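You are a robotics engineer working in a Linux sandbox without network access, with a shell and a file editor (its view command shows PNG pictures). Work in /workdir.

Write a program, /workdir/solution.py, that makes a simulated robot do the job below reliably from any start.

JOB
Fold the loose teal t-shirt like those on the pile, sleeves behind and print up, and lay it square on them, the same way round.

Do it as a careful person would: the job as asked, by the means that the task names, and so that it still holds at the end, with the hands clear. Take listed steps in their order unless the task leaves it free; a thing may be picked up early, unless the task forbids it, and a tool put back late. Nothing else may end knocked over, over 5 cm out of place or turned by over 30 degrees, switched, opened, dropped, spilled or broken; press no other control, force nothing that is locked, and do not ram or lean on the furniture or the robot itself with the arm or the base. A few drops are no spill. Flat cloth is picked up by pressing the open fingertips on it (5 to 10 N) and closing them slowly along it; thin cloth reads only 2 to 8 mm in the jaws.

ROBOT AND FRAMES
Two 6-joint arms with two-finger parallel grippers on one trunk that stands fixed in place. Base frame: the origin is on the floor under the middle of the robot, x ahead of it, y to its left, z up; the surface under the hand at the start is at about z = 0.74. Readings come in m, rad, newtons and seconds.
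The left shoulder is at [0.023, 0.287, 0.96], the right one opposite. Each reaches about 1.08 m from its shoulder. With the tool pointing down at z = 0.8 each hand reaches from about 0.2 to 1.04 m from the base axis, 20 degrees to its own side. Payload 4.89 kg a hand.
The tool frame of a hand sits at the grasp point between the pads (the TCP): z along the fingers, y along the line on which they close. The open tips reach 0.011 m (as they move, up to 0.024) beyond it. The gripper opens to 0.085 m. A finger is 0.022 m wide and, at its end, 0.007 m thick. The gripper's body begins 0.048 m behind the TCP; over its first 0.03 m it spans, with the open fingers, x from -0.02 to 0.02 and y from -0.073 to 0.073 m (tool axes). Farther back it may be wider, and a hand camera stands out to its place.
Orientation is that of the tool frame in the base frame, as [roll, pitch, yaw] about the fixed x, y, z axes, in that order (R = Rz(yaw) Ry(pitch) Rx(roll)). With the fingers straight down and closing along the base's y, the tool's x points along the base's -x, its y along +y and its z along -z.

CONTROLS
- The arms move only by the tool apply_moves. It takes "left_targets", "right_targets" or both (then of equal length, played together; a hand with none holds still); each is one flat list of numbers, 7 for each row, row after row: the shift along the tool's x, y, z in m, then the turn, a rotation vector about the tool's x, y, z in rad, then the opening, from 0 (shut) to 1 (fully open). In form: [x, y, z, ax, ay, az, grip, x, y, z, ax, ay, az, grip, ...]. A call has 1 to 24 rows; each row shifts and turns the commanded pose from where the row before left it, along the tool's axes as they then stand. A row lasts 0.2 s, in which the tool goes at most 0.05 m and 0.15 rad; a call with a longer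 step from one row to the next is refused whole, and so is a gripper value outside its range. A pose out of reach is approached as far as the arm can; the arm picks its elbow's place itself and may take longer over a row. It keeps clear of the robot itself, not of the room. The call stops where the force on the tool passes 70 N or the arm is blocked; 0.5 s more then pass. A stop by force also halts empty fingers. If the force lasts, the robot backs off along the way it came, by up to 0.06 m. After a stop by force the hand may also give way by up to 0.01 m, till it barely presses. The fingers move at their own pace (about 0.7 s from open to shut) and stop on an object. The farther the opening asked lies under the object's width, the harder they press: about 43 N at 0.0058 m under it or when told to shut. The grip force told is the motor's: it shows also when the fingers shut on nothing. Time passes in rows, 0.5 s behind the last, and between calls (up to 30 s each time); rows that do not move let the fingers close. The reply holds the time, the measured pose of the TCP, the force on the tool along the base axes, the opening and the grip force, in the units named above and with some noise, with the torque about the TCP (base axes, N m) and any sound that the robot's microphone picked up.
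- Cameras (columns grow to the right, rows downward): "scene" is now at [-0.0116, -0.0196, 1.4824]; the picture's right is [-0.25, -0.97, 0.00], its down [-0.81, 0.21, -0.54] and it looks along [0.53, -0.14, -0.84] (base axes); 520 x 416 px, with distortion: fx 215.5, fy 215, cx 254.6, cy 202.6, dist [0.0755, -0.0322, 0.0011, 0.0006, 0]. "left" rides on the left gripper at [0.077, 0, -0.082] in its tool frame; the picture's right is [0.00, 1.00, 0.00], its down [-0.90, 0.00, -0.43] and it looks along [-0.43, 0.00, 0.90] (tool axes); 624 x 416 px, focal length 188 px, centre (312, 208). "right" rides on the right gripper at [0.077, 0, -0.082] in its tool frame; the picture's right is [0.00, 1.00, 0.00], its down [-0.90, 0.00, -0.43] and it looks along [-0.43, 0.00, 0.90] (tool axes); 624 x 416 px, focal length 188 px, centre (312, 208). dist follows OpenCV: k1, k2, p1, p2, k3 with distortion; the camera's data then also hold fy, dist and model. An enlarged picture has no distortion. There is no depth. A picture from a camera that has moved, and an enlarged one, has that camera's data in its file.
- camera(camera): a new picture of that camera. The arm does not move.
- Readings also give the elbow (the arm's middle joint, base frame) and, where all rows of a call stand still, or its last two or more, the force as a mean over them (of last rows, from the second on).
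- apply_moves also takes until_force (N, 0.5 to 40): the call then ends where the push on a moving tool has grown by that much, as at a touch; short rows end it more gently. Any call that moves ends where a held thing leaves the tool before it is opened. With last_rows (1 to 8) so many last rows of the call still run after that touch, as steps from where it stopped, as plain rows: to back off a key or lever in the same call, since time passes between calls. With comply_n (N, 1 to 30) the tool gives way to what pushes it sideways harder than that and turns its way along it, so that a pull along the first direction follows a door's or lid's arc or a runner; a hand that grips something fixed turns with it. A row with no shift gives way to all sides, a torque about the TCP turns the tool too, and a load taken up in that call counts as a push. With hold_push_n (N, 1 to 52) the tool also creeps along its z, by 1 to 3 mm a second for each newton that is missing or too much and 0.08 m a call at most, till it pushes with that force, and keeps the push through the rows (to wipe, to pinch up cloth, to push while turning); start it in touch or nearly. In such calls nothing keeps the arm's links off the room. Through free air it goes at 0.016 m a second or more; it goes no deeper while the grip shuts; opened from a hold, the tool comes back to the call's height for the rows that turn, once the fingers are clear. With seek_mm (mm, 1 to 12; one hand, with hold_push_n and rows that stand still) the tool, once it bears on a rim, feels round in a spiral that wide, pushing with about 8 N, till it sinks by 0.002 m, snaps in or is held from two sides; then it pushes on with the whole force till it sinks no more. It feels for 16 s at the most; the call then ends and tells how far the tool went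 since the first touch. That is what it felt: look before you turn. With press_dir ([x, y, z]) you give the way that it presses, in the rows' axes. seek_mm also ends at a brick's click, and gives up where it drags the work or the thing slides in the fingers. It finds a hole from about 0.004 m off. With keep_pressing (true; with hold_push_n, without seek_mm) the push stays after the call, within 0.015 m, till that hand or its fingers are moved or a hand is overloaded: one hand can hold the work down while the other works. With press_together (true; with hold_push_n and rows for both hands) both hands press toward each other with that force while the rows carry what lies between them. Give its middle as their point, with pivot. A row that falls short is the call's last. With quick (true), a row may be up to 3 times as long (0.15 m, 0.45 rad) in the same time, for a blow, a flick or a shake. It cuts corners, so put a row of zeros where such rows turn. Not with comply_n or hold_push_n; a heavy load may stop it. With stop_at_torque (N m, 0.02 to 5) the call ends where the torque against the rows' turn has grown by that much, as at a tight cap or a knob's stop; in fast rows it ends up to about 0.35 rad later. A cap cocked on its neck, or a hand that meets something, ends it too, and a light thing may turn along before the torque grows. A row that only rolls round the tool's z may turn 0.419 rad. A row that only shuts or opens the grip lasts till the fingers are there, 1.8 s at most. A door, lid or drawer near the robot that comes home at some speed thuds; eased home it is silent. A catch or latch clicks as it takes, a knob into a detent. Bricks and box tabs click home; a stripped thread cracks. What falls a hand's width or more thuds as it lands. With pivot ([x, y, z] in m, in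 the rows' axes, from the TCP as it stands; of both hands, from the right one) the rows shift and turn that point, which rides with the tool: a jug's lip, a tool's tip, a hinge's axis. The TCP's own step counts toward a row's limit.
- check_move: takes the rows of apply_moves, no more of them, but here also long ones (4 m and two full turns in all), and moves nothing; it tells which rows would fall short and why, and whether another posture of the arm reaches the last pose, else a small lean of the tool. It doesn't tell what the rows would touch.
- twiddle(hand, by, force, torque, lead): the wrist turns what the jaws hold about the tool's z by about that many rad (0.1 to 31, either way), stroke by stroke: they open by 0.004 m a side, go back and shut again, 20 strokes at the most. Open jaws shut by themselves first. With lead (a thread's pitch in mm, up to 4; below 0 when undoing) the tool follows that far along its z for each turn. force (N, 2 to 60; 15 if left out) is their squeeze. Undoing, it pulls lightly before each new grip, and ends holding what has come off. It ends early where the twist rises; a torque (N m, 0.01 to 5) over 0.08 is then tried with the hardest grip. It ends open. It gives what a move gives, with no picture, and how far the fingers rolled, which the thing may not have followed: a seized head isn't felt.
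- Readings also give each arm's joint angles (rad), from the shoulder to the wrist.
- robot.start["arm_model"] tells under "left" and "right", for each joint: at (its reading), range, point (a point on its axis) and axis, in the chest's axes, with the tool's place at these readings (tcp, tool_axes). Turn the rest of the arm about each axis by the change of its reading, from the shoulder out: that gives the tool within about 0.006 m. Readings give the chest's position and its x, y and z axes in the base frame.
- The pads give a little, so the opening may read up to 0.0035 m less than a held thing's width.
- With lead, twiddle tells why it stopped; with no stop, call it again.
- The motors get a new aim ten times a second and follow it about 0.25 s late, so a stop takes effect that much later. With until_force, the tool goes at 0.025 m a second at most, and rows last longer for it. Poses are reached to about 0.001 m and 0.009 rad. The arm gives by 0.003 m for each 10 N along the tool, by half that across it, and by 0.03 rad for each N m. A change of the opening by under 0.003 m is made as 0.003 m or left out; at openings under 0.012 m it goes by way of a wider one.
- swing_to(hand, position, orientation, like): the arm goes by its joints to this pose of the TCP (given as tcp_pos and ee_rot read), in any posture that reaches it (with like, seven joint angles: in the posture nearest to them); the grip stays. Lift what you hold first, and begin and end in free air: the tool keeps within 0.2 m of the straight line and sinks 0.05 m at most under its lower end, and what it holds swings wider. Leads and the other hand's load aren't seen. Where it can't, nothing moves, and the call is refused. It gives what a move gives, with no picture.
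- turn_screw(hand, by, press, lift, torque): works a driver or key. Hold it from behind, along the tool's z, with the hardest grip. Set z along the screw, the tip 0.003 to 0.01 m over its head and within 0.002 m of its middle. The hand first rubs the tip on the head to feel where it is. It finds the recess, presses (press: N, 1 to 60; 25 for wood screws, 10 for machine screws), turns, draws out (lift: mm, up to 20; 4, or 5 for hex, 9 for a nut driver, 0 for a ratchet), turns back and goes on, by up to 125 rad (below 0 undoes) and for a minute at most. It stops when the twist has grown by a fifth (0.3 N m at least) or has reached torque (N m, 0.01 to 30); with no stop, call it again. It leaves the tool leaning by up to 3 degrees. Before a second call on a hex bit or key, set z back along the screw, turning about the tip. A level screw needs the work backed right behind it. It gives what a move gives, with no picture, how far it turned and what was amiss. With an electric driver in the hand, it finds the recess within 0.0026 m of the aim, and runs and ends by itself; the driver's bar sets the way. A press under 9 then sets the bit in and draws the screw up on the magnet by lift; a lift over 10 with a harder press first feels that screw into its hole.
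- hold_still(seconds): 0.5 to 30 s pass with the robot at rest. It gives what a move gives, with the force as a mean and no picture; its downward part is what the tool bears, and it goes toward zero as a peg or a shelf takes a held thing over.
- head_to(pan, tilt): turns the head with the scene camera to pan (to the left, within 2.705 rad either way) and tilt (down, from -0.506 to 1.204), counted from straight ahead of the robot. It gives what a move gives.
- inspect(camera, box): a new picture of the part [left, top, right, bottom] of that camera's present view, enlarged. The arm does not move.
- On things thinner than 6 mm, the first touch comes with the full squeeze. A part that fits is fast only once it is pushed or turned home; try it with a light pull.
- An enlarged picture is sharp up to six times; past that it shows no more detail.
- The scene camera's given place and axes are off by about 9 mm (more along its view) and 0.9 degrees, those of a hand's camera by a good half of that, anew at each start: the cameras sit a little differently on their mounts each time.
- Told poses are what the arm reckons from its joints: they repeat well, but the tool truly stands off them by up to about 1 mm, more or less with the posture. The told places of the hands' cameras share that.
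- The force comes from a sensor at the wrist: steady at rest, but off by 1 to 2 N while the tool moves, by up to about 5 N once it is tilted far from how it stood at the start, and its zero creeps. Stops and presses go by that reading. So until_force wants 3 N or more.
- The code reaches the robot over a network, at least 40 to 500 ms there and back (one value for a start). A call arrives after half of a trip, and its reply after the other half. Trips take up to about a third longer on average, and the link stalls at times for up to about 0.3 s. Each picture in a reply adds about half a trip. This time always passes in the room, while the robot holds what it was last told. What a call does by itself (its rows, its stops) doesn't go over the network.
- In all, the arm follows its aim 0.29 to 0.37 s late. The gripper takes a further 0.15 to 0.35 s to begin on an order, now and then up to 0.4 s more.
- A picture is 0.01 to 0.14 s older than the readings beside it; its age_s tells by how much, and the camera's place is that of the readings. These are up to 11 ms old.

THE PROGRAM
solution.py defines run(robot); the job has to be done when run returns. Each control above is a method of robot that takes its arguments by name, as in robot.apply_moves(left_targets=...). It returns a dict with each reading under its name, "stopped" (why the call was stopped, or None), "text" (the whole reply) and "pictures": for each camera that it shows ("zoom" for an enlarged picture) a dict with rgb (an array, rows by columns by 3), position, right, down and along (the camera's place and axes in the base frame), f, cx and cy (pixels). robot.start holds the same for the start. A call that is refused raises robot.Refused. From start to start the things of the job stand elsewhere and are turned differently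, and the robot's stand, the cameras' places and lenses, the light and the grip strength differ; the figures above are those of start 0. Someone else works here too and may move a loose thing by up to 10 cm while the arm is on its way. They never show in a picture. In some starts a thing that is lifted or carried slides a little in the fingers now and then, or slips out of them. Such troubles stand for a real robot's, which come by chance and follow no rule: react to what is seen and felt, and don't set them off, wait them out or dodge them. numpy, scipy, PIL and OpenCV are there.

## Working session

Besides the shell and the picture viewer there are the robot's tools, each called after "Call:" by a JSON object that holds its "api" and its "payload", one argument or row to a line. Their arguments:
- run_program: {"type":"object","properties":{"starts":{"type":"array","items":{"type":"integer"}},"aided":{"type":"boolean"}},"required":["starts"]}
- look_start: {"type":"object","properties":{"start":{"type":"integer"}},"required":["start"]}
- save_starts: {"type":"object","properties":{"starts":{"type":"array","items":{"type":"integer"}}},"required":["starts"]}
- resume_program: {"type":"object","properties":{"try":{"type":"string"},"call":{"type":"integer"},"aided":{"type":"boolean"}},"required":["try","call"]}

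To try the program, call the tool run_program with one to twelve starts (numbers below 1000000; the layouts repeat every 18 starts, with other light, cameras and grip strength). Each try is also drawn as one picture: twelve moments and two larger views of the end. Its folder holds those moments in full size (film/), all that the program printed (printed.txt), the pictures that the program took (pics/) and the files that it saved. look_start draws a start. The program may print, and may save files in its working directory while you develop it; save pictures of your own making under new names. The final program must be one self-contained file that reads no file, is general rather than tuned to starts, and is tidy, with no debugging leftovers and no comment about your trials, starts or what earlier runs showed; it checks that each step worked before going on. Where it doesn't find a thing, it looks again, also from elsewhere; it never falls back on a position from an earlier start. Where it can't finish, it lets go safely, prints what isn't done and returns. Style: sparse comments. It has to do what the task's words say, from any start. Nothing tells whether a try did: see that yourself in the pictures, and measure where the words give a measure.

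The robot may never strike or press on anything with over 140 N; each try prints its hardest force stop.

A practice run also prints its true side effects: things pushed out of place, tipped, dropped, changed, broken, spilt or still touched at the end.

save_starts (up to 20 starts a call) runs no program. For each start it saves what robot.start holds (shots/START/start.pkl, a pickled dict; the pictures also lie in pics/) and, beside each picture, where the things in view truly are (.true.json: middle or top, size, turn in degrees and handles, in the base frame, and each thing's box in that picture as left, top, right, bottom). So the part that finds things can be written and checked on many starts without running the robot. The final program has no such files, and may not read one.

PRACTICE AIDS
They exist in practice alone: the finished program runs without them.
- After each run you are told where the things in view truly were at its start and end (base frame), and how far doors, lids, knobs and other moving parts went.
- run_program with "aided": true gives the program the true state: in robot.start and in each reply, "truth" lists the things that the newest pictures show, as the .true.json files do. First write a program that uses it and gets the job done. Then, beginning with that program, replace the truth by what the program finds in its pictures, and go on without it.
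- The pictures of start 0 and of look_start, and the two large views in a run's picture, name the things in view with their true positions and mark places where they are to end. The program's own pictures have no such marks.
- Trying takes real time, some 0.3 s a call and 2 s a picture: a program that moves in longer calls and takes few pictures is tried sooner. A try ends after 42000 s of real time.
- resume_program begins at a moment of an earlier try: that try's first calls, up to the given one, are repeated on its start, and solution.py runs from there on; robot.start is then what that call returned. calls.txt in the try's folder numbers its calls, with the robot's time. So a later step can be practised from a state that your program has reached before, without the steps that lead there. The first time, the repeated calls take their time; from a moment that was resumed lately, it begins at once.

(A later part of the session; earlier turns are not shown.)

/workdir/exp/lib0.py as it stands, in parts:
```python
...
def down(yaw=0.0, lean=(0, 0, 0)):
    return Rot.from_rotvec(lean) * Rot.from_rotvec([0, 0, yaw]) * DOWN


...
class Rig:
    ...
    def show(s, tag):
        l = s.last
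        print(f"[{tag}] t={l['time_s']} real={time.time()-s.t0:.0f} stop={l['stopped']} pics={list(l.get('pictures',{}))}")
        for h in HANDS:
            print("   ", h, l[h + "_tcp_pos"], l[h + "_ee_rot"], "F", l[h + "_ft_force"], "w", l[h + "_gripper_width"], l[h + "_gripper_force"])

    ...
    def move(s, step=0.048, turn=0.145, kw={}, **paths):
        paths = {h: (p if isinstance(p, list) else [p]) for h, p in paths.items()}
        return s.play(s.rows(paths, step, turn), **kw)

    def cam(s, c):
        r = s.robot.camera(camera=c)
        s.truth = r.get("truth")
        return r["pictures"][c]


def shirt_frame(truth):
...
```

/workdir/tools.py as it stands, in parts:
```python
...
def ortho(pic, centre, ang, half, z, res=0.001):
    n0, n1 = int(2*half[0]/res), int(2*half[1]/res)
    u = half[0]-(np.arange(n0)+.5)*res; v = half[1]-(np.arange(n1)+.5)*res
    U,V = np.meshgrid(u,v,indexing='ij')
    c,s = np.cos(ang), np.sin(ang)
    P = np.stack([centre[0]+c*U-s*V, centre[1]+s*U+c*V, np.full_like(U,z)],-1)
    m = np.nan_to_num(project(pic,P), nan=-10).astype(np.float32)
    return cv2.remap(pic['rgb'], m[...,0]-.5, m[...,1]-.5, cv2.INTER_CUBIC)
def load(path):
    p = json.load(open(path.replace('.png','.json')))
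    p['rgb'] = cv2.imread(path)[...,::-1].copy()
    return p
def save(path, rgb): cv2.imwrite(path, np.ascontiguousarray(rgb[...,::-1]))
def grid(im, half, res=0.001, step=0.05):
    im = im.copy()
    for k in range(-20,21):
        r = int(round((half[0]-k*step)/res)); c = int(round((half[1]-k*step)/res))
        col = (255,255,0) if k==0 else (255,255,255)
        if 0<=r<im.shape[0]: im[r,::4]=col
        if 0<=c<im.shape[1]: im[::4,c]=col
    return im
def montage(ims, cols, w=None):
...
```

View /workdir/v/a.png

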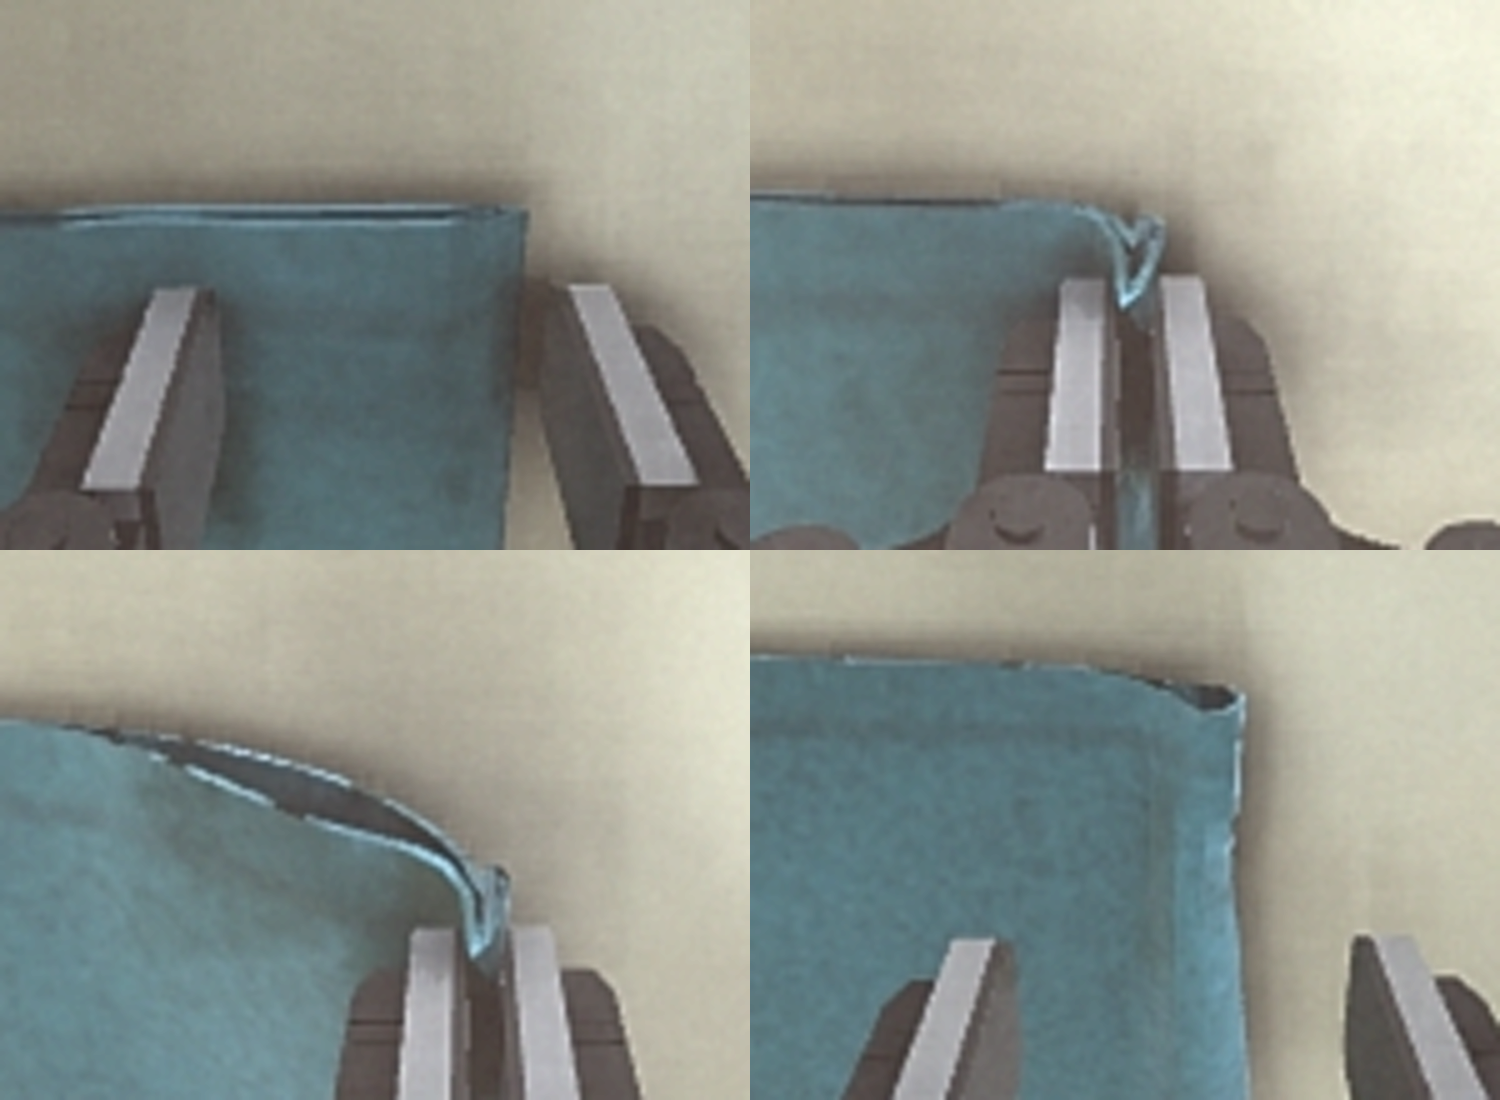

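```bash
cd /workdir; cat >> exp/lib0.py <<'E'


def ext(w):
    return 0.011 + np.sqrt(0.0568 ** 2 - (w / 2 - 0.0054) ** 2) - 0.04304


def tcp(tip, R, w):
    return np.array(tip) - R.apply([0, 0, ext(w)])


def W(tip, R, w):
    return (tcp(tip, R, w), R, w / 0.085)


TABLE = 0.74
Z = np.array([0, 0, 1.0])


def yaw_for(out, ref):
    """tool yaw that closes along out, nearest ref"""
    y = np.arctan2(out[1], out[0]) - np.pi / 2
    return ref + (y - ref + np.pi / 2) % np.pi - np.pi / 2


def pinch(g, spots, w0=0.04, press=0.0, share=0.0, n=8):
    """spots: hand -> (inner finger place xy, outward unit, yaw, z of tips)"""
    g.move(**{h: [W(np.r_[p + o * w0 / 2, 0.80], down(y), w0), W(np.r_[p + o * w0 / 2, z + 0.012], down(y), w0)] for h, (p, o, y, z) in spots.items()})
    g.move(step=0.005, **{h: [W(np.r_[p + o * w0 / 2, z], down(y), w0)] for h, (p, o, y, z) in spots.items()})
    g.show("pressed")
    paths = {}
    for h, (p, o, y, z) in spots.items():
        paths[h] = []
        for w in np.linspace(w0, 0, n + 1)[1:]:
            paths[h].append(W(np.r_[p + o * (w / 2 + share * (w0 - w)), z], down(y), w))
        paths[h] += [paths[h][-1]] * 2
    g.move(**paths)
    g.show("pinched")


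def fold(g, spots, reach, tilt=0.8, high=0.85, n=12, end_z=0.014, snap=False, w_open=0.025):
    """reach: hand -> distance from the pinch to the crease"""
    paths = {}
    for h, (p, o, y, z) in spots.items():
        d = reach[h]
        o3 = np.r_[o, 0]
        axis = np.cross(o3, Z)
        paths[h] = []
        for k in range(1, n + 1):
            f = k / n
            a = np.pi * f
            R = down(y, axis * tilt * min(1, f * 1.3))
            tip = np.r_[p, TABLE + 0.002] + o3 * d * (np.cos(a) - 1) + Z * (d * high * np.sin(a) + end_z * f)
            paths[h].append(W(tip, R, 0))
    if snap:
        g.move(**{h: p[:n // 2] for h, p in paths.items()}); g.show("half"); snaps(g)
        g.move(**{h: p[n // 2:] for h, p in paths.items()}); g.show("over"); snaps(g)
    else:
        g.move(**paths); g.show("over")
    out = {}
    for h, (p, o, y, z) in spots.items():
        pos, R, _ = paths[h][-1]
        tip = pos + R.apply([0, 0, ext(0)]) + Z * 0.004
        o3 = np.r_[o, 0]
        out[h] = [W(tip, R, w_open)] * 3 + [W(tip - o3 * 0.015 + Z * 0.003, R, w_open), W(tip - o3 * 0.03 + Z * 0.01, R, w_open), W(tip - o3 * 0.04 + Z * 0.08, down(y), w_open)]
    g.move(**out); g.show("released")


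def snaps(g):
    g.cam("left"); g.cam("right")
    g.robot.inspect(camera="scene", box=[170, 130, 370, 290])


def overview(g, S, a, u=0.17):
    g.move(left=(S(u, 0.2, 1.0), down(a), 1.0), right=(S(u, -0.2, 1.0), down(a), 1.0)); g.show("overview")
    snaps(g)
    g.cam("scene")
    t = [x for x in g.truth if "own_corners" in x][0]
    print("TRUTH", t)
    return t
E
cat > exp/e2.py <<'E'

def run(robot):
    g = Rig(robot)
    S, a = shirt_frame(robot.start["truth"])
    c = robot.start["truth"][0]["centre"]
    var = {0.599: 0, 0.549: 1, 0.583: 2}[c[0]]
    U = np.array([np.cos(a), np.sin(a)]); V = np.array([-U[1], U[0]])
    tilt = [0.8, 0.0, 0.8][var]
    for s, far, near in ((1, "left", "right"), (-1, "right", "left")):
        hu = [0.025, 0.025, 0.06][var]
        su, sv = [(0.365, 0.232), (0.365, 0.232), (0.38, 0.24)][var]
        spots = {far: (S(su, s * sv, 0)[:2], s * V, a, TABLE + 0.0005), near: (S(hu, s * 0.150, 0)[:2], s * V, a, TABLE + 0.0005)}
        g.move(**{h: W(np.r_[p, 0.86], down(y), 0.045) for h, (p, o, y, z) in spots.items()})
        pinch(g, spots, w0=0.043)
        fold(g, spots, {far: sv - 0.11, near: 0.150 - 0.11}, tilt=tilt, snap=(s == 1))
        overview(g, S, a)
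E
cat exp/lib0.py exp/e2.py > solution.py
```

```text
(no output)
```

Call:
{"api": "run_program", "payload": {
  "starts": [4,6,12],
  "aided": true
}}

```text
start 4: the program ran to its end; ended at 48 s after 29 calls; force stops 0; side effects: none; picture: runs/004_start4/film.png
truly, at the start (base frame, m): teal recital t-shirt middle [0.599, 0.026, 0.742], its own corners (two of the hem, then the upper outer ends) [[0.34, -0.157, 0.742], [0.339, 0.208, 0.743], [0.725, 0.301, 0.743], [0.726, -0.248, 0.743]], the middle of its top edge [0.823, 0.026, 0.742], 100% lying open; folded recital t-shirt middle [0.519, -0.468, 0.792], turned -93.0 degrees; folded recital t-shirt middle [0.521, -0.476, 0.771], turned -92.0 degrees; folded recital t-shirt middle [0.527, -0.472, 0.75], turned -94.0 degrees
truly, at the end (base frame, m): teal recital t-shirt middle [0.595, 0.022, 0.747], its own corners (two of the hem, then the upper outer ends) [[0.341, -0.032, 0.757], [0.34, 0.068, 0.756], [0.707, -0.017, 0.761], [0.704, 0.001, 0.766]], the middle of its top edge [0.82, 0.028, 0.742], 55% lying open; folded recital t-shirt middle [0.519, -0.468, 0.792], turned -93.0 degrees; folded recital t-shirt middle [0.521, -0.476, 0.771], turned -92.0 degrees; folded recital t-shirt middle [0.527, -0.472, 0.75], turned -94.0 degrees
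.0029 42.9
[over] t=16.7 real=360 stop=None pics=[]
    left [0.7051, -0.0043, 0.7725] [2.337, 0.005, 3.139] F [-4.2, 0.6, -0.5] w 0.0029 42.5
    right [0.3641, 0.078, 0.7733] [2.347, -0.004, 3.142] F [0.8, 1.8, 1.0] w 0.0029 43.1
[released] t=22.1 real=439 stop=None pics=[]
    left [0.7045, -0.0265, 0.8632] [3.138, -0.004, 3.14] F [-0.8, -0.2, 0.3] w 0.0249 0.1
    right [0.3646, 0.0552, 0.8641] [3.138, 0.0, -3.14] F [0.2, 0.2, 0.0] w 0.0249 0.0
[overview] t=25.5 real=449 stop=None pics=[]
    left [0.5095, 0.2249, 1.0002] [-3.135, 0.0, -3.136] F [-0.2, 0.5, -0.9] w 0.0851 0.0
    right [0.51, -0.1742, 1.0008] [-3.14, 0.0, -3.14] F [-0.2, 0.0, 0.1] w 0.0851 0.1
TRUTH {'name': 'teal recital t-shirt', 'centre': [0.596, -0.003, 0.744], 'corners': [[0.338, -0.15, 0.742], [0.725, -0.243, 0.742], [0.818, 0.118, 0.747], [0.339, 0.137, 0.752]], 'top_z': 0.768, 'own_corners': [[0.338, -0.15, 0.742], [0.34, 0.072, 0.756], [0.707, -0.016, 0.767], [0.725, -0.243, 0.742]], 'lies_open': 0.79, 'neck': [0.82, 0.032, 0.742]}
[pressed] t=34.1 real=501 stop=None pics=[]
    left [0.3651, -0.146, 0.7645] [3.14, -0.003, -3.141] F [-1.1, 0.7, 2.9] w 0.0448 0.3
    right [0.7048, -0.2277, 0.7639] [3.133, -0.005, -3.14] F [0.1, 1.5, 3.4] w 0.042 1.0
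[pinched] t=37.0 real=567 stop=None pics=[]
    left [0.3653, -0.1256, 0.7667] [-3.137, 0.009, -3.141] F [-0.4, -1.5, 6.7] w 0.0032 43.1
    right [0.7055, -0.2071, 0.766] [-3.136, 0.004, -3.14] F [0.0, -1.2, 4.7] w 0.0044 7.9
[over] t=40.5 real=685 stop=None pics=[]
    left [0.3638, -0.0257, 0.7708] [-2.346, -0.007, -3.136] F [0.4, 0.4, 0.7] w 0.0029 42.5
    right [0.7022, 0.0545, 0.7707] [-2.347, 0.002, -3.14] F [-1.1, -2.1, -0.3] w 0.0044 7.1
[released] t=42.2 real=742 stop=None pics=[]
    left [0.3646, -0.0268, 0.7764] [-2.337, 0.002, 3.138] F [0.0, 0.2, 0.2] w 0.0249 0.0
    right [0.7023, 0.0544, 0.7715] [-2.347, 0.002, -3.14] F [-1.1, -2.6, 2.0] w 0.0253 0.0
[overview] t=46.0 real=784 stop=None pics=[]
    left [0.5082, 0.2266, 0.9995] [3.14, 0.002, 3.14] F [-0.7, 0.3, 0.0] w 0.0851 0.1
    right [0.51, -0.1742, 0.9996] [3.142, -0.004, -3.139] F [0.2, 0.1, 0.6] w 0.0851 0.0
TRUTH {'name': 'teal recital t-shirt', 'centre': [0.595, 0.022, 0.747], 'corners': [[0.339, 0.133, 0.752], [0.339, -0.086, 0.745], [0.814, -0.068, 0.742], [0.818, 0.113, 0.747]], 'top_z': 0.774, 'own_corners': [[0.341, -0.032, 0.757], [0.34, 0.068, 0.756], [0.707, -0.017, 0.761], [0.704, 0.001, 0.766]], 'lies_open': 0.55, 'neck': [0.82, 0.028, 0.742]}

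start 6: the program ran to its end; ended at 37 s after 29 calls; force stops 0; side effects: none; picture: runs/004_start6/film.png
truly, at the start (base frame, m): teal recital t-shirt middle [0.549, 0.077, 0.742], its own corners (two of the hem, then the upper outer ends) [[0.283, -0.097, 0.742], [0.296, 0.268, 0.743], [0.685, 0.347, 0.743], [0.667, -0.202, 0.743]], the middle of its top edge [0.773, 0.069, 0.742], 100% lying open; folded recital t-shirt middle [0.482, -0.454, 0.792], turned -120.0 degrees; folded recital t-shirt middle [0.48, -0.457, 0.771], turned -119.0 degrees; folded recital t-shirt middle [0.488, -0.455, 0.75], turned -122.0 degrees
truly, at the end (base frame, m): teal recital t-shirt middle [0.546, 0.072, 0.747], its own corners (two of the hem, then the upper outer ends) [[0.291, 0.035, 0.758], [0.289, 0.127, 0.758], [0.65, 0.024, 0.76], [0.667, 0.104, 0.77]], the middle of its top edge [0.771, 0.072, 0.742], 54% lying open; folded recital t-shirt middle [0.482, -0.454, 0.792], turned -120.0 degrees; folded recital t-shirt middle [0.48, -0.457, 0.771], turned -119.0 degrees; folded recital t-shirt middle [0.488, -0.455, 0.75], turned -122.0 degrees
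.1] w 0.0043 10.7
[over] t=13.7 real=297 stop=None pics=[]
    left [0.6541, 0.0603, 0.7813] [-3.141, -0.001, 3.114] F [0.3, 0.1, 0.4] w 0.0039 5.8
    right [0.3171, 0.1542, 0.7813] [-3.138, -0.002, 3.107] F [-0.1, 0.5, 0.1] w 0.0043 10.2
[released] t=16.4 real=355 stop=None pics=[]
    left [0.6524, 0.0222, 0.8645] [-3.14, 0.0, 3.105] F [-1.1, -0.5, -0.5] w 0.025 0.0
    right [0.315, 0.1151, 0.8638] [3.138, 0.0, 3.107] F [0.2, 0.2, -0.5] w 0.0254 0.1
[overview] t=18.7 real=366 stop=None pics=[]
    left [0.4671, 0.2791, 0.9993] [-3.134, 0.0, 3.103] F [-0.6, -0.4, 0.7] w 0.085 0.1
    right [0.4528, -0.1203, 1.0002] [3.14, 0.003, 3.108] F [-0.3, 0.5, -0.3] w 0.085 0.0
TRUTH {'name': 'teal recital t-shirt', 'centre': [0.546, 0.048, 0.744], 'corners': [[0.284, -0.091, 0.742], [0.667, -0.195, 0.742], [0.771, 0.161, 0.749], [0.293, 0.195, 0.753]], 'top_z': 0.777, 'own_corners': [[0.284, -0.091, 0.742], [0.29, 0.132, 0.758], [0.669, 0.054, 0.763], [0.667, -0.195, 0.742]], 'lies_open': 0.78, 'neck': [0.772, 0.077, 0.742]}
[pressed] t=25.5 real=410 stop=None pics=[]
    left [0.3085, -0.0868, 0.7642] [3.138, 0.005, 3.11] F [-0.4, 0.4, 4.3] w 0.0425 1.4
    right [0.6461, -0.1797, 0.7642] [3.133, 0.002, 3.108] F [0.1, 0.6, 2.5] w 0.0421 0.9
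[pinched] t=28.2 real=475 stop=None pics=[]
    left [0.3097, -0.0669, 0.766] [-3.137, 0.002, 3.11] F [-0.7, -2.7, 8.2] w 0.0043 11.7
    right [0.6462, -0.1598, 0.7662] [-3.135, 0.0, 3.107] F [0.6, -1.7, 5.1] w 0.0031 38.8
[over] t=31.4 real=625 stop=None pics=[]
    left [0.3116, 0.0161, 0.7782] [3.138, 0.0, 3.102] F [-0.9, -0.3, 0.4] w 0.0043 11.2
    right [0.6548, 0.0862, 0.7778] [-3.142, -0.003, 3.107] F [0.2, -0.1, 0.8] w 0.0031 38.8
[released] t=33.5 real=681 stop=None pics=[]
    left [0.3136, 0.0556, 0.8638] [-3.136, -0.002, 3.108] F [-0.2, -0.2, 0.0] w 0.0254 0.2
    right [0.6559, 0.1249, 0.8642] [-3.142, -0.003, 3.107] F [0.5, -0.2, -0.7] w 0.0254 0.1
[overview] t=35.9 real=685 stop=None pics=[]
    left [0.4662, 0.2791, 0.9997] [-3.138, 0.002, 3.107] F [-1.0, -0.5, 0.2] w 0.085 0.1
    right [0.4524, -0.1204, 0.9997] [3.138, 0.005, 3.107] F [0.1, 0.1, -0.4] w 0.085 0.1
TRUTH {'name': 'teal recital t-shirt', 'centre': [0.546, 0.072, 0.747], 'corners': [[0.286, -0.021, 0.751], [0.762, -0.024, 0.743], [0.771, 0.156, 0.749], [0.292, 0.19, 0.753]], 'top_z': 0.77, 'own_corners': [[0.291, 0.035, 0.758], [0.289, 0.127, 0.758], [0.65, 0.024, 0.76], [0.667, 0.104, 0.77]], 'lies_open': 0.54, 'neck': [0.771, 0.072, 0.742]}

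start 12: the program ran to its end; ended at 36 s after 29 calls; force stops 0; side effects: none; picture: runs/004_start12/film.png
truly, at the start (base frame, m): teal recital t-shirt middle [0.583, -0.043, 0.742], its own corners (two of the hem, then the upper outer ends) [[0.332, -0.236, 0.742], [0.316, 0.128, 0.743], [0.698, 0.237, 0.743], [0.722, -0.311, 0.743]], the middle of its top edge [0.807, -0.033, 0.742], 100% lying open; folded recital t-shirt middle [0.51, -0.444, 0.792], turned -69.0 degrees; folded recital t-shirt middle [0.516, -0.449, 0.771], turned -68.0 degrees; folded recital t-shirt middle [0.52, -0.439, 0.75], turned -71.0 degrees
truly, at the end (base frame, m): teal recital t-shirt middle [0.58, -0.046, 0.747], its own corners (two of the hem, then the upper outer ends) [[0.329, -0.108, 0.758], [0.328, -0.015, 0.755], [0.679, -0.082, 0.751], [0.698, -0.004, 0.756]], the middle of its top edge [0.804, -0.035, 0.742], 56% lying open; folded recital t-shirt middle [0.51, -0.444, 0.792], turned -69.0 degrees; folded recital t-shirt middle [0.516, -0.449, 0.771], turned -68.0 degrees; folded recital t-shirt middle [0.52, -0.439, 0.75], turned -71.0 degrees
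 real=280 stop=None pics=[]
    left [0.7027, -0.0418, 0.8406] [2.363, 0.002, -3.107] F [-2.2, -0.2, 0.6] w 0.0044 2.7
    right [0.3806, 0.0065, 0.7874] [2.344, 0.007, -3.099] F [0.0, 1.6, -2.2] w 0.0032 23.1
[released] t=16.1 real=322 stop=None pics=[]
    left [0.7015, -0.045, 0.8293] [2.362, 0.0, -3.107] F [-1.8, -0.6, 0.8] w 0.0124 0.1
    right [0.3815, 0.0036, 0.7822] [2.342, -0.002, -3.1] F [-0.4, 2.1, -2.1] w 0.0133 0.1
[overview] t=18.8 real=350 stop=None pics=[]
    left [0.4834, 0.1524, 0.9989] [3.138, 0.011, -3.096] F [0.3, -0.4, 0.0] w 0.0852 0.2
    right [0.5029, -0.246, 0.9991] [3.135, 0.0, -3.095] F [-0.1, -0.5, -0.3] w 0.0852 0.1
TRUTH {'name': 'teal recital t-shirt', 'centre': [0.582, -0.07, 0.745], 'corners': [[0.318, 0.055, 0.753], [0.329, -0.23, 0.742], [0.719, -0.307, 0.742], [0.794, 0.064, 0.751]], 'top_z': 0.777, 'own_corners': [[0.329, -0.23, 0.742], [0.327, -0.012, 0.755], [0.679, -0.075, 0.756], [0.719, -0.307, 0.742]], 'lies_open': 0.8, 'neck': [0.804, -0.028, 0.742]}
[pressed] t=24.8 real=380 stop=None pics=[]
    left [0.3915, -0.2227, 0.7645] [-3.141, 0.005, -3.092] F [-1.1, -0.9, 3.7] w 0.0428 0.1
    right [0.7151, -0.2987, 0.7642] [3.141, -0.002, -3.093] F [0.3, -0.2, 3.9] w 0.0449 0.5
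[pinched] t=27.5 real=441 stop=None pics=[]
    left [0.3902, -0.2022, 0.7666] [-3.138, 0.003, -3.103] F [-0.1, -2.3, 6.3] w 0.0048 2.2
    right [0.715, -0.2777, 0.7665] [-3.136, 0.005, -3.103] F [0.1, -1.9, 5.8] w 0.0044 4.0
[over] t=30.6 real=524 stop=None pics=[]
    left [0.3862, -0.1026, 0.7703] [-2.344, -0.003, -3.096] F [0.7, -0.6, 0.5] w 0.0048 1.8
    right [0.7005, 0.001, 0.7717] [-2.344, -0.003, -3.1] F [-0.2, -2.1, 1.5] w 0.0044 3.3
[released] t=33.7 real=563 stop=None pics=[]
    left [0.3851, -0.0814, 0.8643] [3.14, -0.002, -3.096] F [-0.5, -0.2, 0.2] w 0.0248 0.1
    right [0.7008, 0.0217, 0.8638] [3.14, 0.003, -3.096] F [-0.7, -0.1, 0.4] w 0.0252 0.0
[overview] t=36.1 real=569 stop=None pics=[]
    left [0.4854, 0.1535, 1.0005] [-3.14, 0.003, -3.098] F [-0.4, -1.1, 0.1] w 0.0852 0.0
    right [0.5033, -0.2466, 1.0003] [-3.14, -0.004, -3.096] F [0.0, 0.1, 1.0] w 0.0852 0.0
TRUTH {'name': 'teal recital t-shirt', 'centre': [0.58, -0.046, 0.747], 'corners': [[0.319, 0.052, 0.753], [0.328, -0.166, 0.742], [0.798, -0.137, 0.75], [0.795, 0.057, 0.75]], 'top_z': 0.773, 'own_corners': [[0.329, -0.108, 0.758], [0.328, -0.015, 0.755], [0.679, -0.082, 0.751], [0.698, -0.004, 0.756]], 'lies_open': 0.56, 'neck': [0.804, -0.035, 0.742]}
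```

```bash
cd /workdir; cat >> tools.py <<'E'
def bright(im, k=1.5): return np.clip(im.astype(float)*k,0,255).astype(np.uint8)
def sheet(run, names=None, cols=3, out='v/a.png', w=1872, k=1.4):
    fs = sorted(glob.glob(f'runs/{run}/pics/*.png'))
    if names is not None: fs = [f for f in fs if any(n in os.path.basename(f) for n in names)]
    ims=[]
    for f in fs:
        im = bright(load(f)['rgb'],k)
        s = min(624/im.shape[1], 416/im.shape[0])
        im = cv2.resize(im,None,fx=s,fy=s,interpolation=cv2.INTER_AREA)
        cv2.putText(im, os.path.basename(f)[:-4], (5,18), 0, .6, (255,255,0), 2); ims.append(im)
    save(out, montage(ims, cols, w))
E
ls runs/004_start4/pics/*.png; cat runs/004_start4/printed.txt | head -30; grep stop= runs/004_start*/printed.txt | grep -v "stop=None"; python3 -c "
from tools import *
fs=sorted(glob.glob('runs/004_start4/pics/*.png'))[3:]
sheet('004_start4',[os.path.basename(f) for f in fs if 'scene' not in f])"
```

```text
runs/004_start4/pics/000_left.png
runs/004_start4/pics/000_right.png
runs/004_start4/pics/000_scene.png
runs/004_start4/pics/008_left.png
runs/004_start4/pics/009_right.png
runs/004_start4/pics/010_zoom.png
runs/004_start4/pics/013_left.png
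runs/004_start4/pics/014_right.png
runs/004_start4/pics/015_zoom.png
runs/004_start4/pics/019_left.png
runs/004_start4/pics/020_right.png
runs/004_start4/pics/021_zoom.png
runs/004_start4/pics/022_scene.png
runs/004_start4/pics/033_left.png
runs/004_start4/pics/034_right.png
runs/004_start4/pics/035_zoom.png
runs/004_start4/pics/036_scene.png
[pressed] t=7.2 real=74 stop=None pics=[]
    left [0.7043, 0.2792, 0.7649] [3.136, 0.007, 3.135] F [-1.3, -0.3, 6.0] w 0.042 1.6
    right [0.3637, 0.1962, 0.7637] [-3.138, 0.004, -3.14] F [-0.4, 0.3, 3.1] w 0.0448 1.0
[pinched] t=10.1 real=180 stop=None pics=[]
    left [0.7043, 0.2589, 0.7666] [3.14, 0.006, -3.136] F [-0.6, 3.0, 9.9] w 0.0032 42.7
    right [0.3646, 0.1763, 0.7659] [3.137, -0.003, 3.138] F [0.0, 1.6, 4.5] w 0.0029 43.3
[half] t=13.1 real=268 stop=None pics=[]
    left [0.704, 0.1245, 0.8711] [2.629, -0.009, -3.14] F [-2.2, -0.3, 0.0] w 0.0029 42.8
    right [0.3645, 0.1224, 0.8026] [2.62, 0.0, -3.14] F [0.5, 1.6, 0.9] w 0.0029 42.9
[over] t=16.7 real=360 stop=None pics=[]
    left [0.7051, -0.0043, 0.7725] [2.337, 0.005, 3.139] F [-4.2, 0.6, -0.5] w 0.0029 42.5
    right [0.3641, 0.078, 0.7733] [2.347, -0.004, 3.142] F [0.8, 1.8, 1.0] w 0.0029 43.1
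[released] t=22.1 real=439 stop=None pics=[]
    left [0.7045, -0.0265, 0.8632] [3.138, -0.004, 3.14] F [-0.8, -0.2, 0.3] w 0.0249 0.1
    right [0.3646, 0.0552, 0.8641] [3.138, 0.0, -3.14] F [0.2, 0.2, 0.0] w 0.0249 0.0
[overview] t=25.5 real=449 stop=None pics=[]
    left [0.5095, 0.2249, 1.0002] [-3.135, 0.0, -3.136] F [-0.2, 0.5, -0.9] w 0.0851 0.0
    right [0.51, -0.1742, 1.0008] [-3.14, 0.0, -3.14] F [-0.2, 0.0, 0.1] w 0.0851 0.1
TRUTH {'name': 'teal recital t-shirt', 'centre': [0.596, -0.003, 0.744], 'corners': [[0.338, -0.15, 0.742], [0.725, -0.243, 0.742], [0.818, 0.118, 0.747], [0.339, 0.137, 0.752]], 'top_z': 0.768, 'own_corners': [[0.338, -0.15, 0.742], [0.34, 0.072, 0.756], [0.707, -0.016, 0.767], [0.725, -0.243, 0.742]], 'lies_open': 0.79, 'neck': [0.82, 0.032, 0.742]}
[pressed] t=34.1 real=501 stop=None pics=[]
    left [0.3651, -0.146, 0.7645] [3.14, -0.003, -3.141] F [-1.1, 0.7, 2.9] w 0.0448 0.3
    right [0.7048, -0.2277, 0.7639] [3.133, -0.005, -3.14] F [0.1, 1.5, 3.4] w 0.042 1.0
[pinched] t=37.0 real=567 stop=None pics=[]
    left [0.3653, -0.1256, 0.7667] [-3.137, 0.009, -3.141] F [-0.4, -1.5, 6.7] w 0.0032 43.1
    right [0.7055, -0.2071, 0.766] [-3.136, 0.004, -3.14] F [0.0, -1.2, 4.7] w 0.0044 7.9
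[over] t=40.5 real=685 stop=None pics=[]
    left [0.3638, -0.0257, 0.7708] [-2.346, -0.007, -3.136] F [0.4, 0.4, 0.7] w 0.0029 42.5
    right [0.7022, 0.0545, 0.7707] [-2.347, 0.002, -3.14] F [-1.1, -2.1, -0.3] w 0.0044 7.1
[released] t=42.2 real=742 stop=None pics=[]
    left [0.3646, -0.0268, 0.7764] [-2.337, 0.002, 3.138] F [0.0, 0.2, 0.2] w 0.0249 0.0
```

View /workdir/v/a.png

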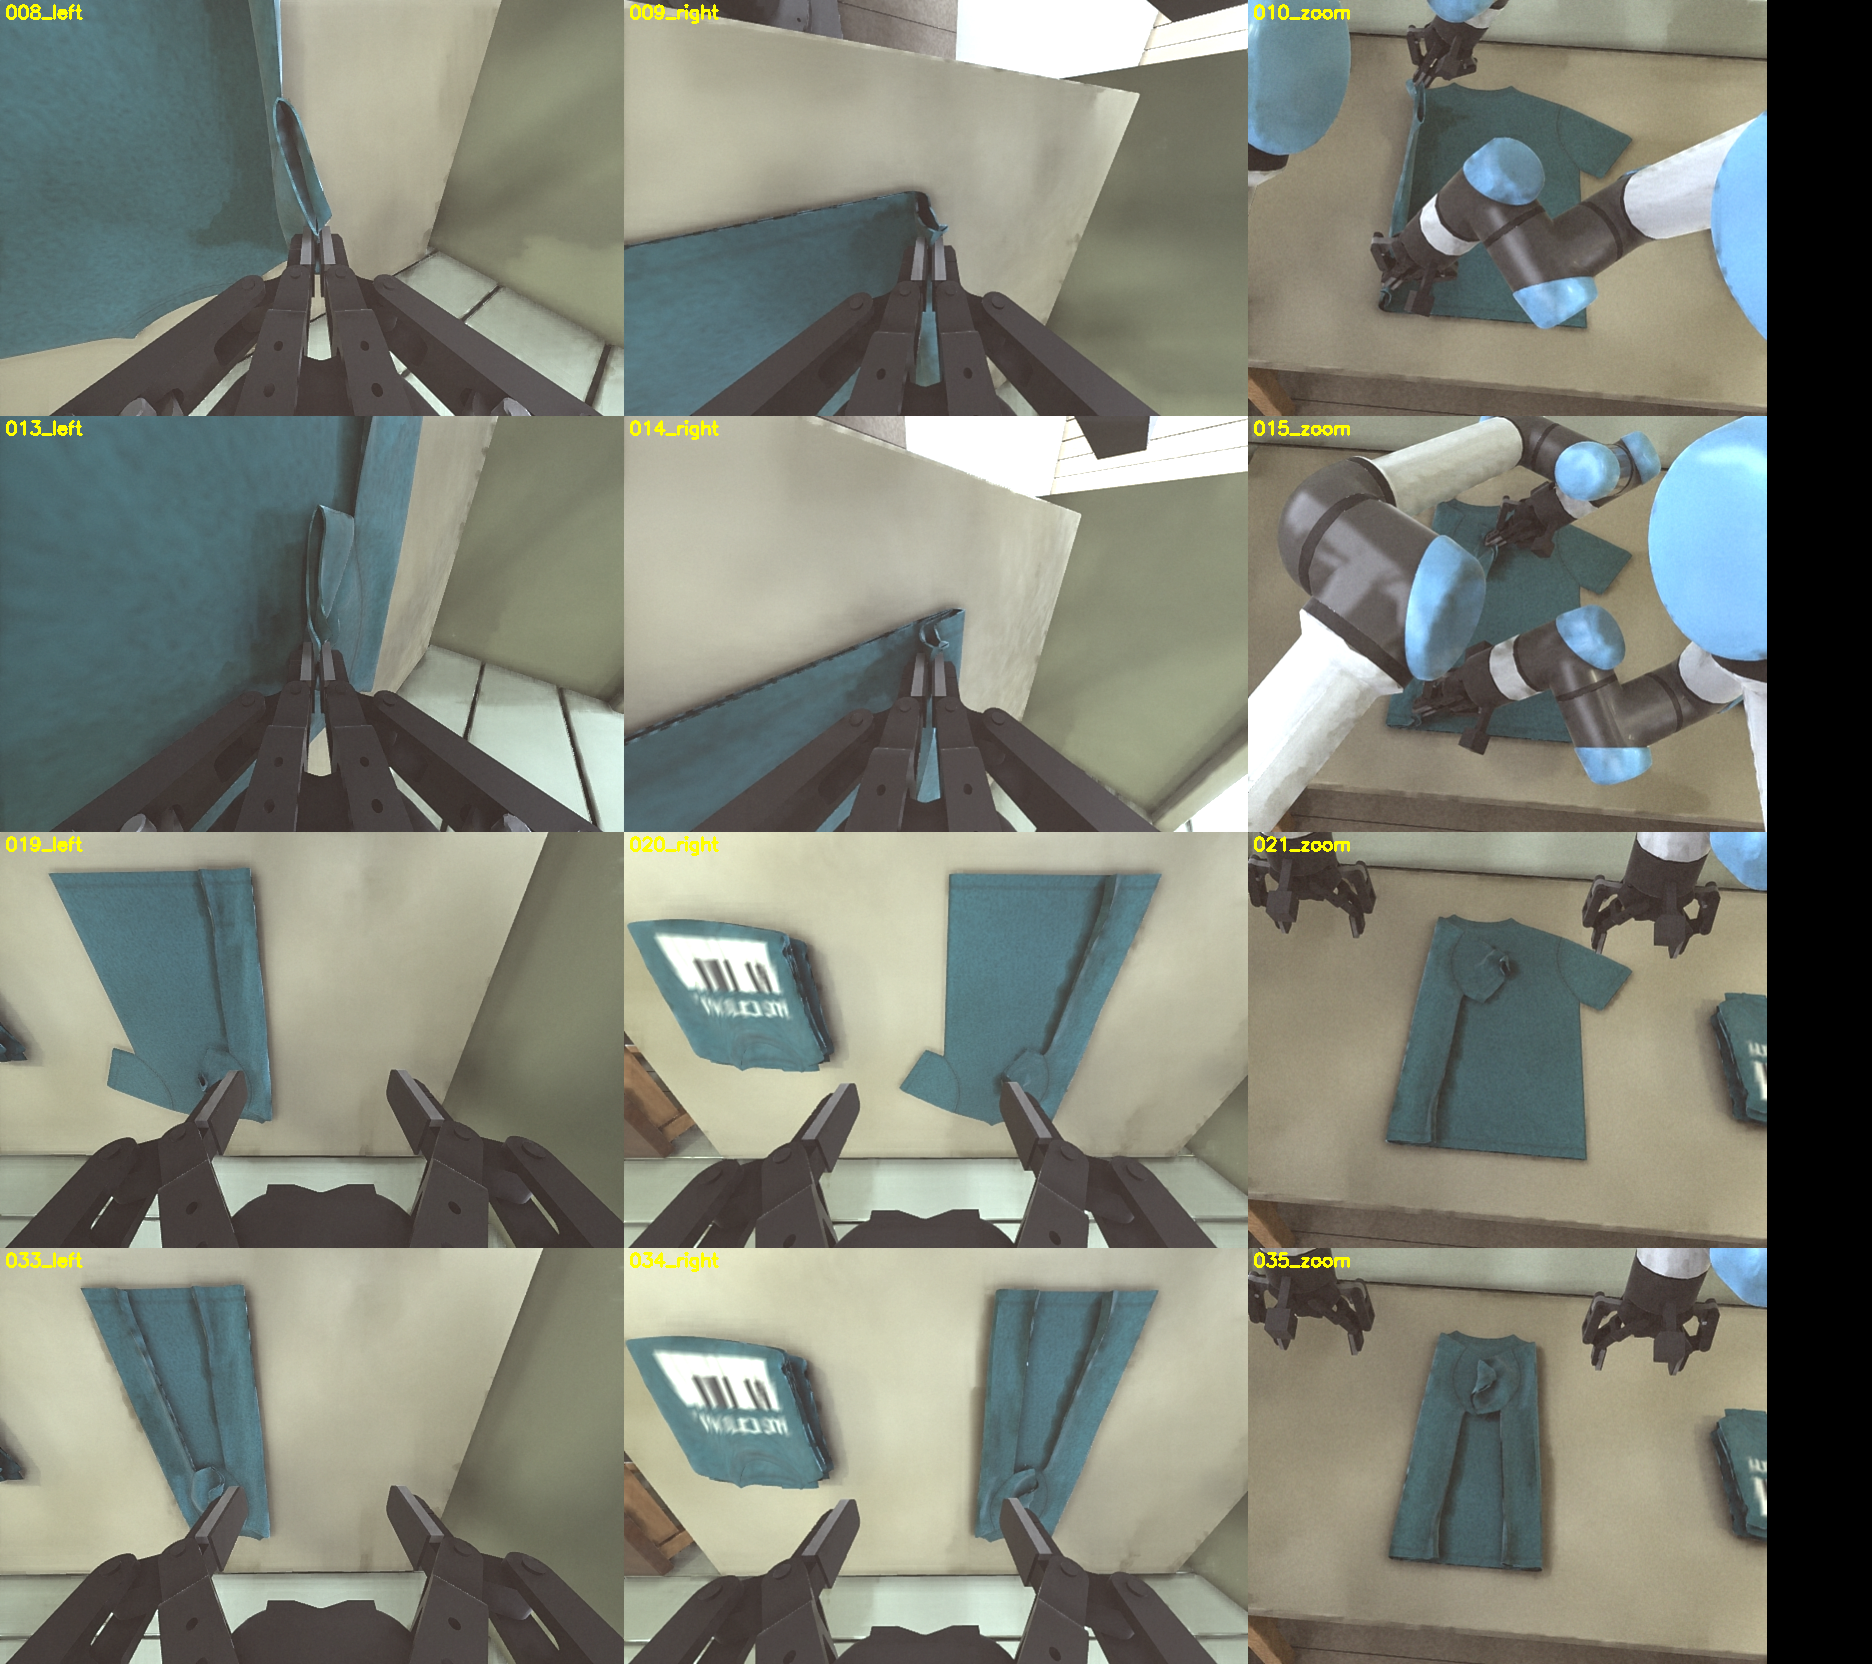

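```bash
cd /workdir; cat runs/004_start12/printed.txt | head -16; cat runs/004_start12/calls.txt | head -20; python3 - <<'E'
from tools import *
ims=[]
for s in (4,6,12):
    t=json.load(open(f'shots/{s}/pics/000_scene.true.json'))['things'][0]
    oc=np.array(t['own_corners']); hem=(oc[0]+oc[1])/2; nk=np.array(t['neck'])
    a=np.arctan2(*(nk-hem)[[1,0]]); cen=hem[:2]+0.25*np.array([np.cos(a),np.sin(a)])
    fs=sorted(glob.glob(f'runs/004_start{s}/pics/*zoom.png'))[-2:]
    for f in fs:
        ims.append(grid(bright(ortho(load(f),cen,a,(0.29,0.18),0.745,res=0.0007),1.8),(0.29,0.18),res=0.0007))
save('v/a.png',montage(ims[0::2]+ims[1::2],3))
E
```

```text
[pressed] t=7.7 real=76 stop=None pics=[]
    left [0.6926, 0.2239, 0.7644] [-3.138, -0.001, -3.098] F [-0.7, -0.7, 4.7] w 0.0428 0.8
    right [0.3768, 0.1201, 0.7644] [3.14, 0.005, -3.099] F [-0.3, -1.3, 3.4] w 0.0428 1.1
[pinched] t=10.4 real=172 stop=None pics=[]
    left [0.6935, 0.2033, 0.7669] [3.136, 0.005, -3.098] F [0.0, 1.2, 6.0] w 0.0044 2.9
    right [0.3776, 0.0994, 0.7664] [3.14, 0.0, -3.1] F [-0.4, 2.0, 6.9] w 0.0048 3.0
[half] t=12.5 real=230 stop=None pics=[]
    left [0.6988, 0.0589, 0.8772] [2.621, -0.002, -3.096] F [-1.3, 0.1, 0.2] w 0.0044 2.8
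    right [0.38, 0.0454, 0.8025] [2.625, -0.006, -3.098] F [0.2, 1.8, -0.8] w 0.0032 22.3
[over] t=14.3 real=280 stop=None pics=[]
    left [0.7027, -0.0418, 0.8406] [2.363, 0.002, -3.107] F [-2.2, -0.2, 0.6] w 0.0044 2.7
    right [0.3806, 0.0065, 0.7874] [2.344, 0.007, -3.099] F [0.0, 1.6, -2.2] w 0.0032 23.1
[released] t=16.1 real=322 stop=None pics=[]
    left [0.7015, -0.045, 0.8293] [2.362, 0.0, -3.107] F [-1.8, -0.6, 0.8] w 0.0124 0.1
    right [0.3815, 0.0036, 0.7822] [2.342, -0.002, -3.1] F [-0.4, 2.1, -2.1] w 0.0133 0.1
[overview] t=18.8 real=350 stop=None pics=[]
1 3.6 s apply_moves
2 5.6 s apply_moves
3 7.7 s apply_moves
4 10.4 s apply_moves
5 12.5 s apply_moves
6 12.5 s camera
7 12.6 s camera
8 12.7 s inspect
9 14.3 s apply_moves
10 14.3 s camera
11 14.4 s camera
12 14.5 s inspect
13 16.1 s apply_moves
14 18.8 s apply_moves
15 18.8 s camera
16 18.9 s camera
17 19.0 s inspect
18 19.1 s camera
19 21.4 s apply_moves
20 23.4 s apply_moves
```

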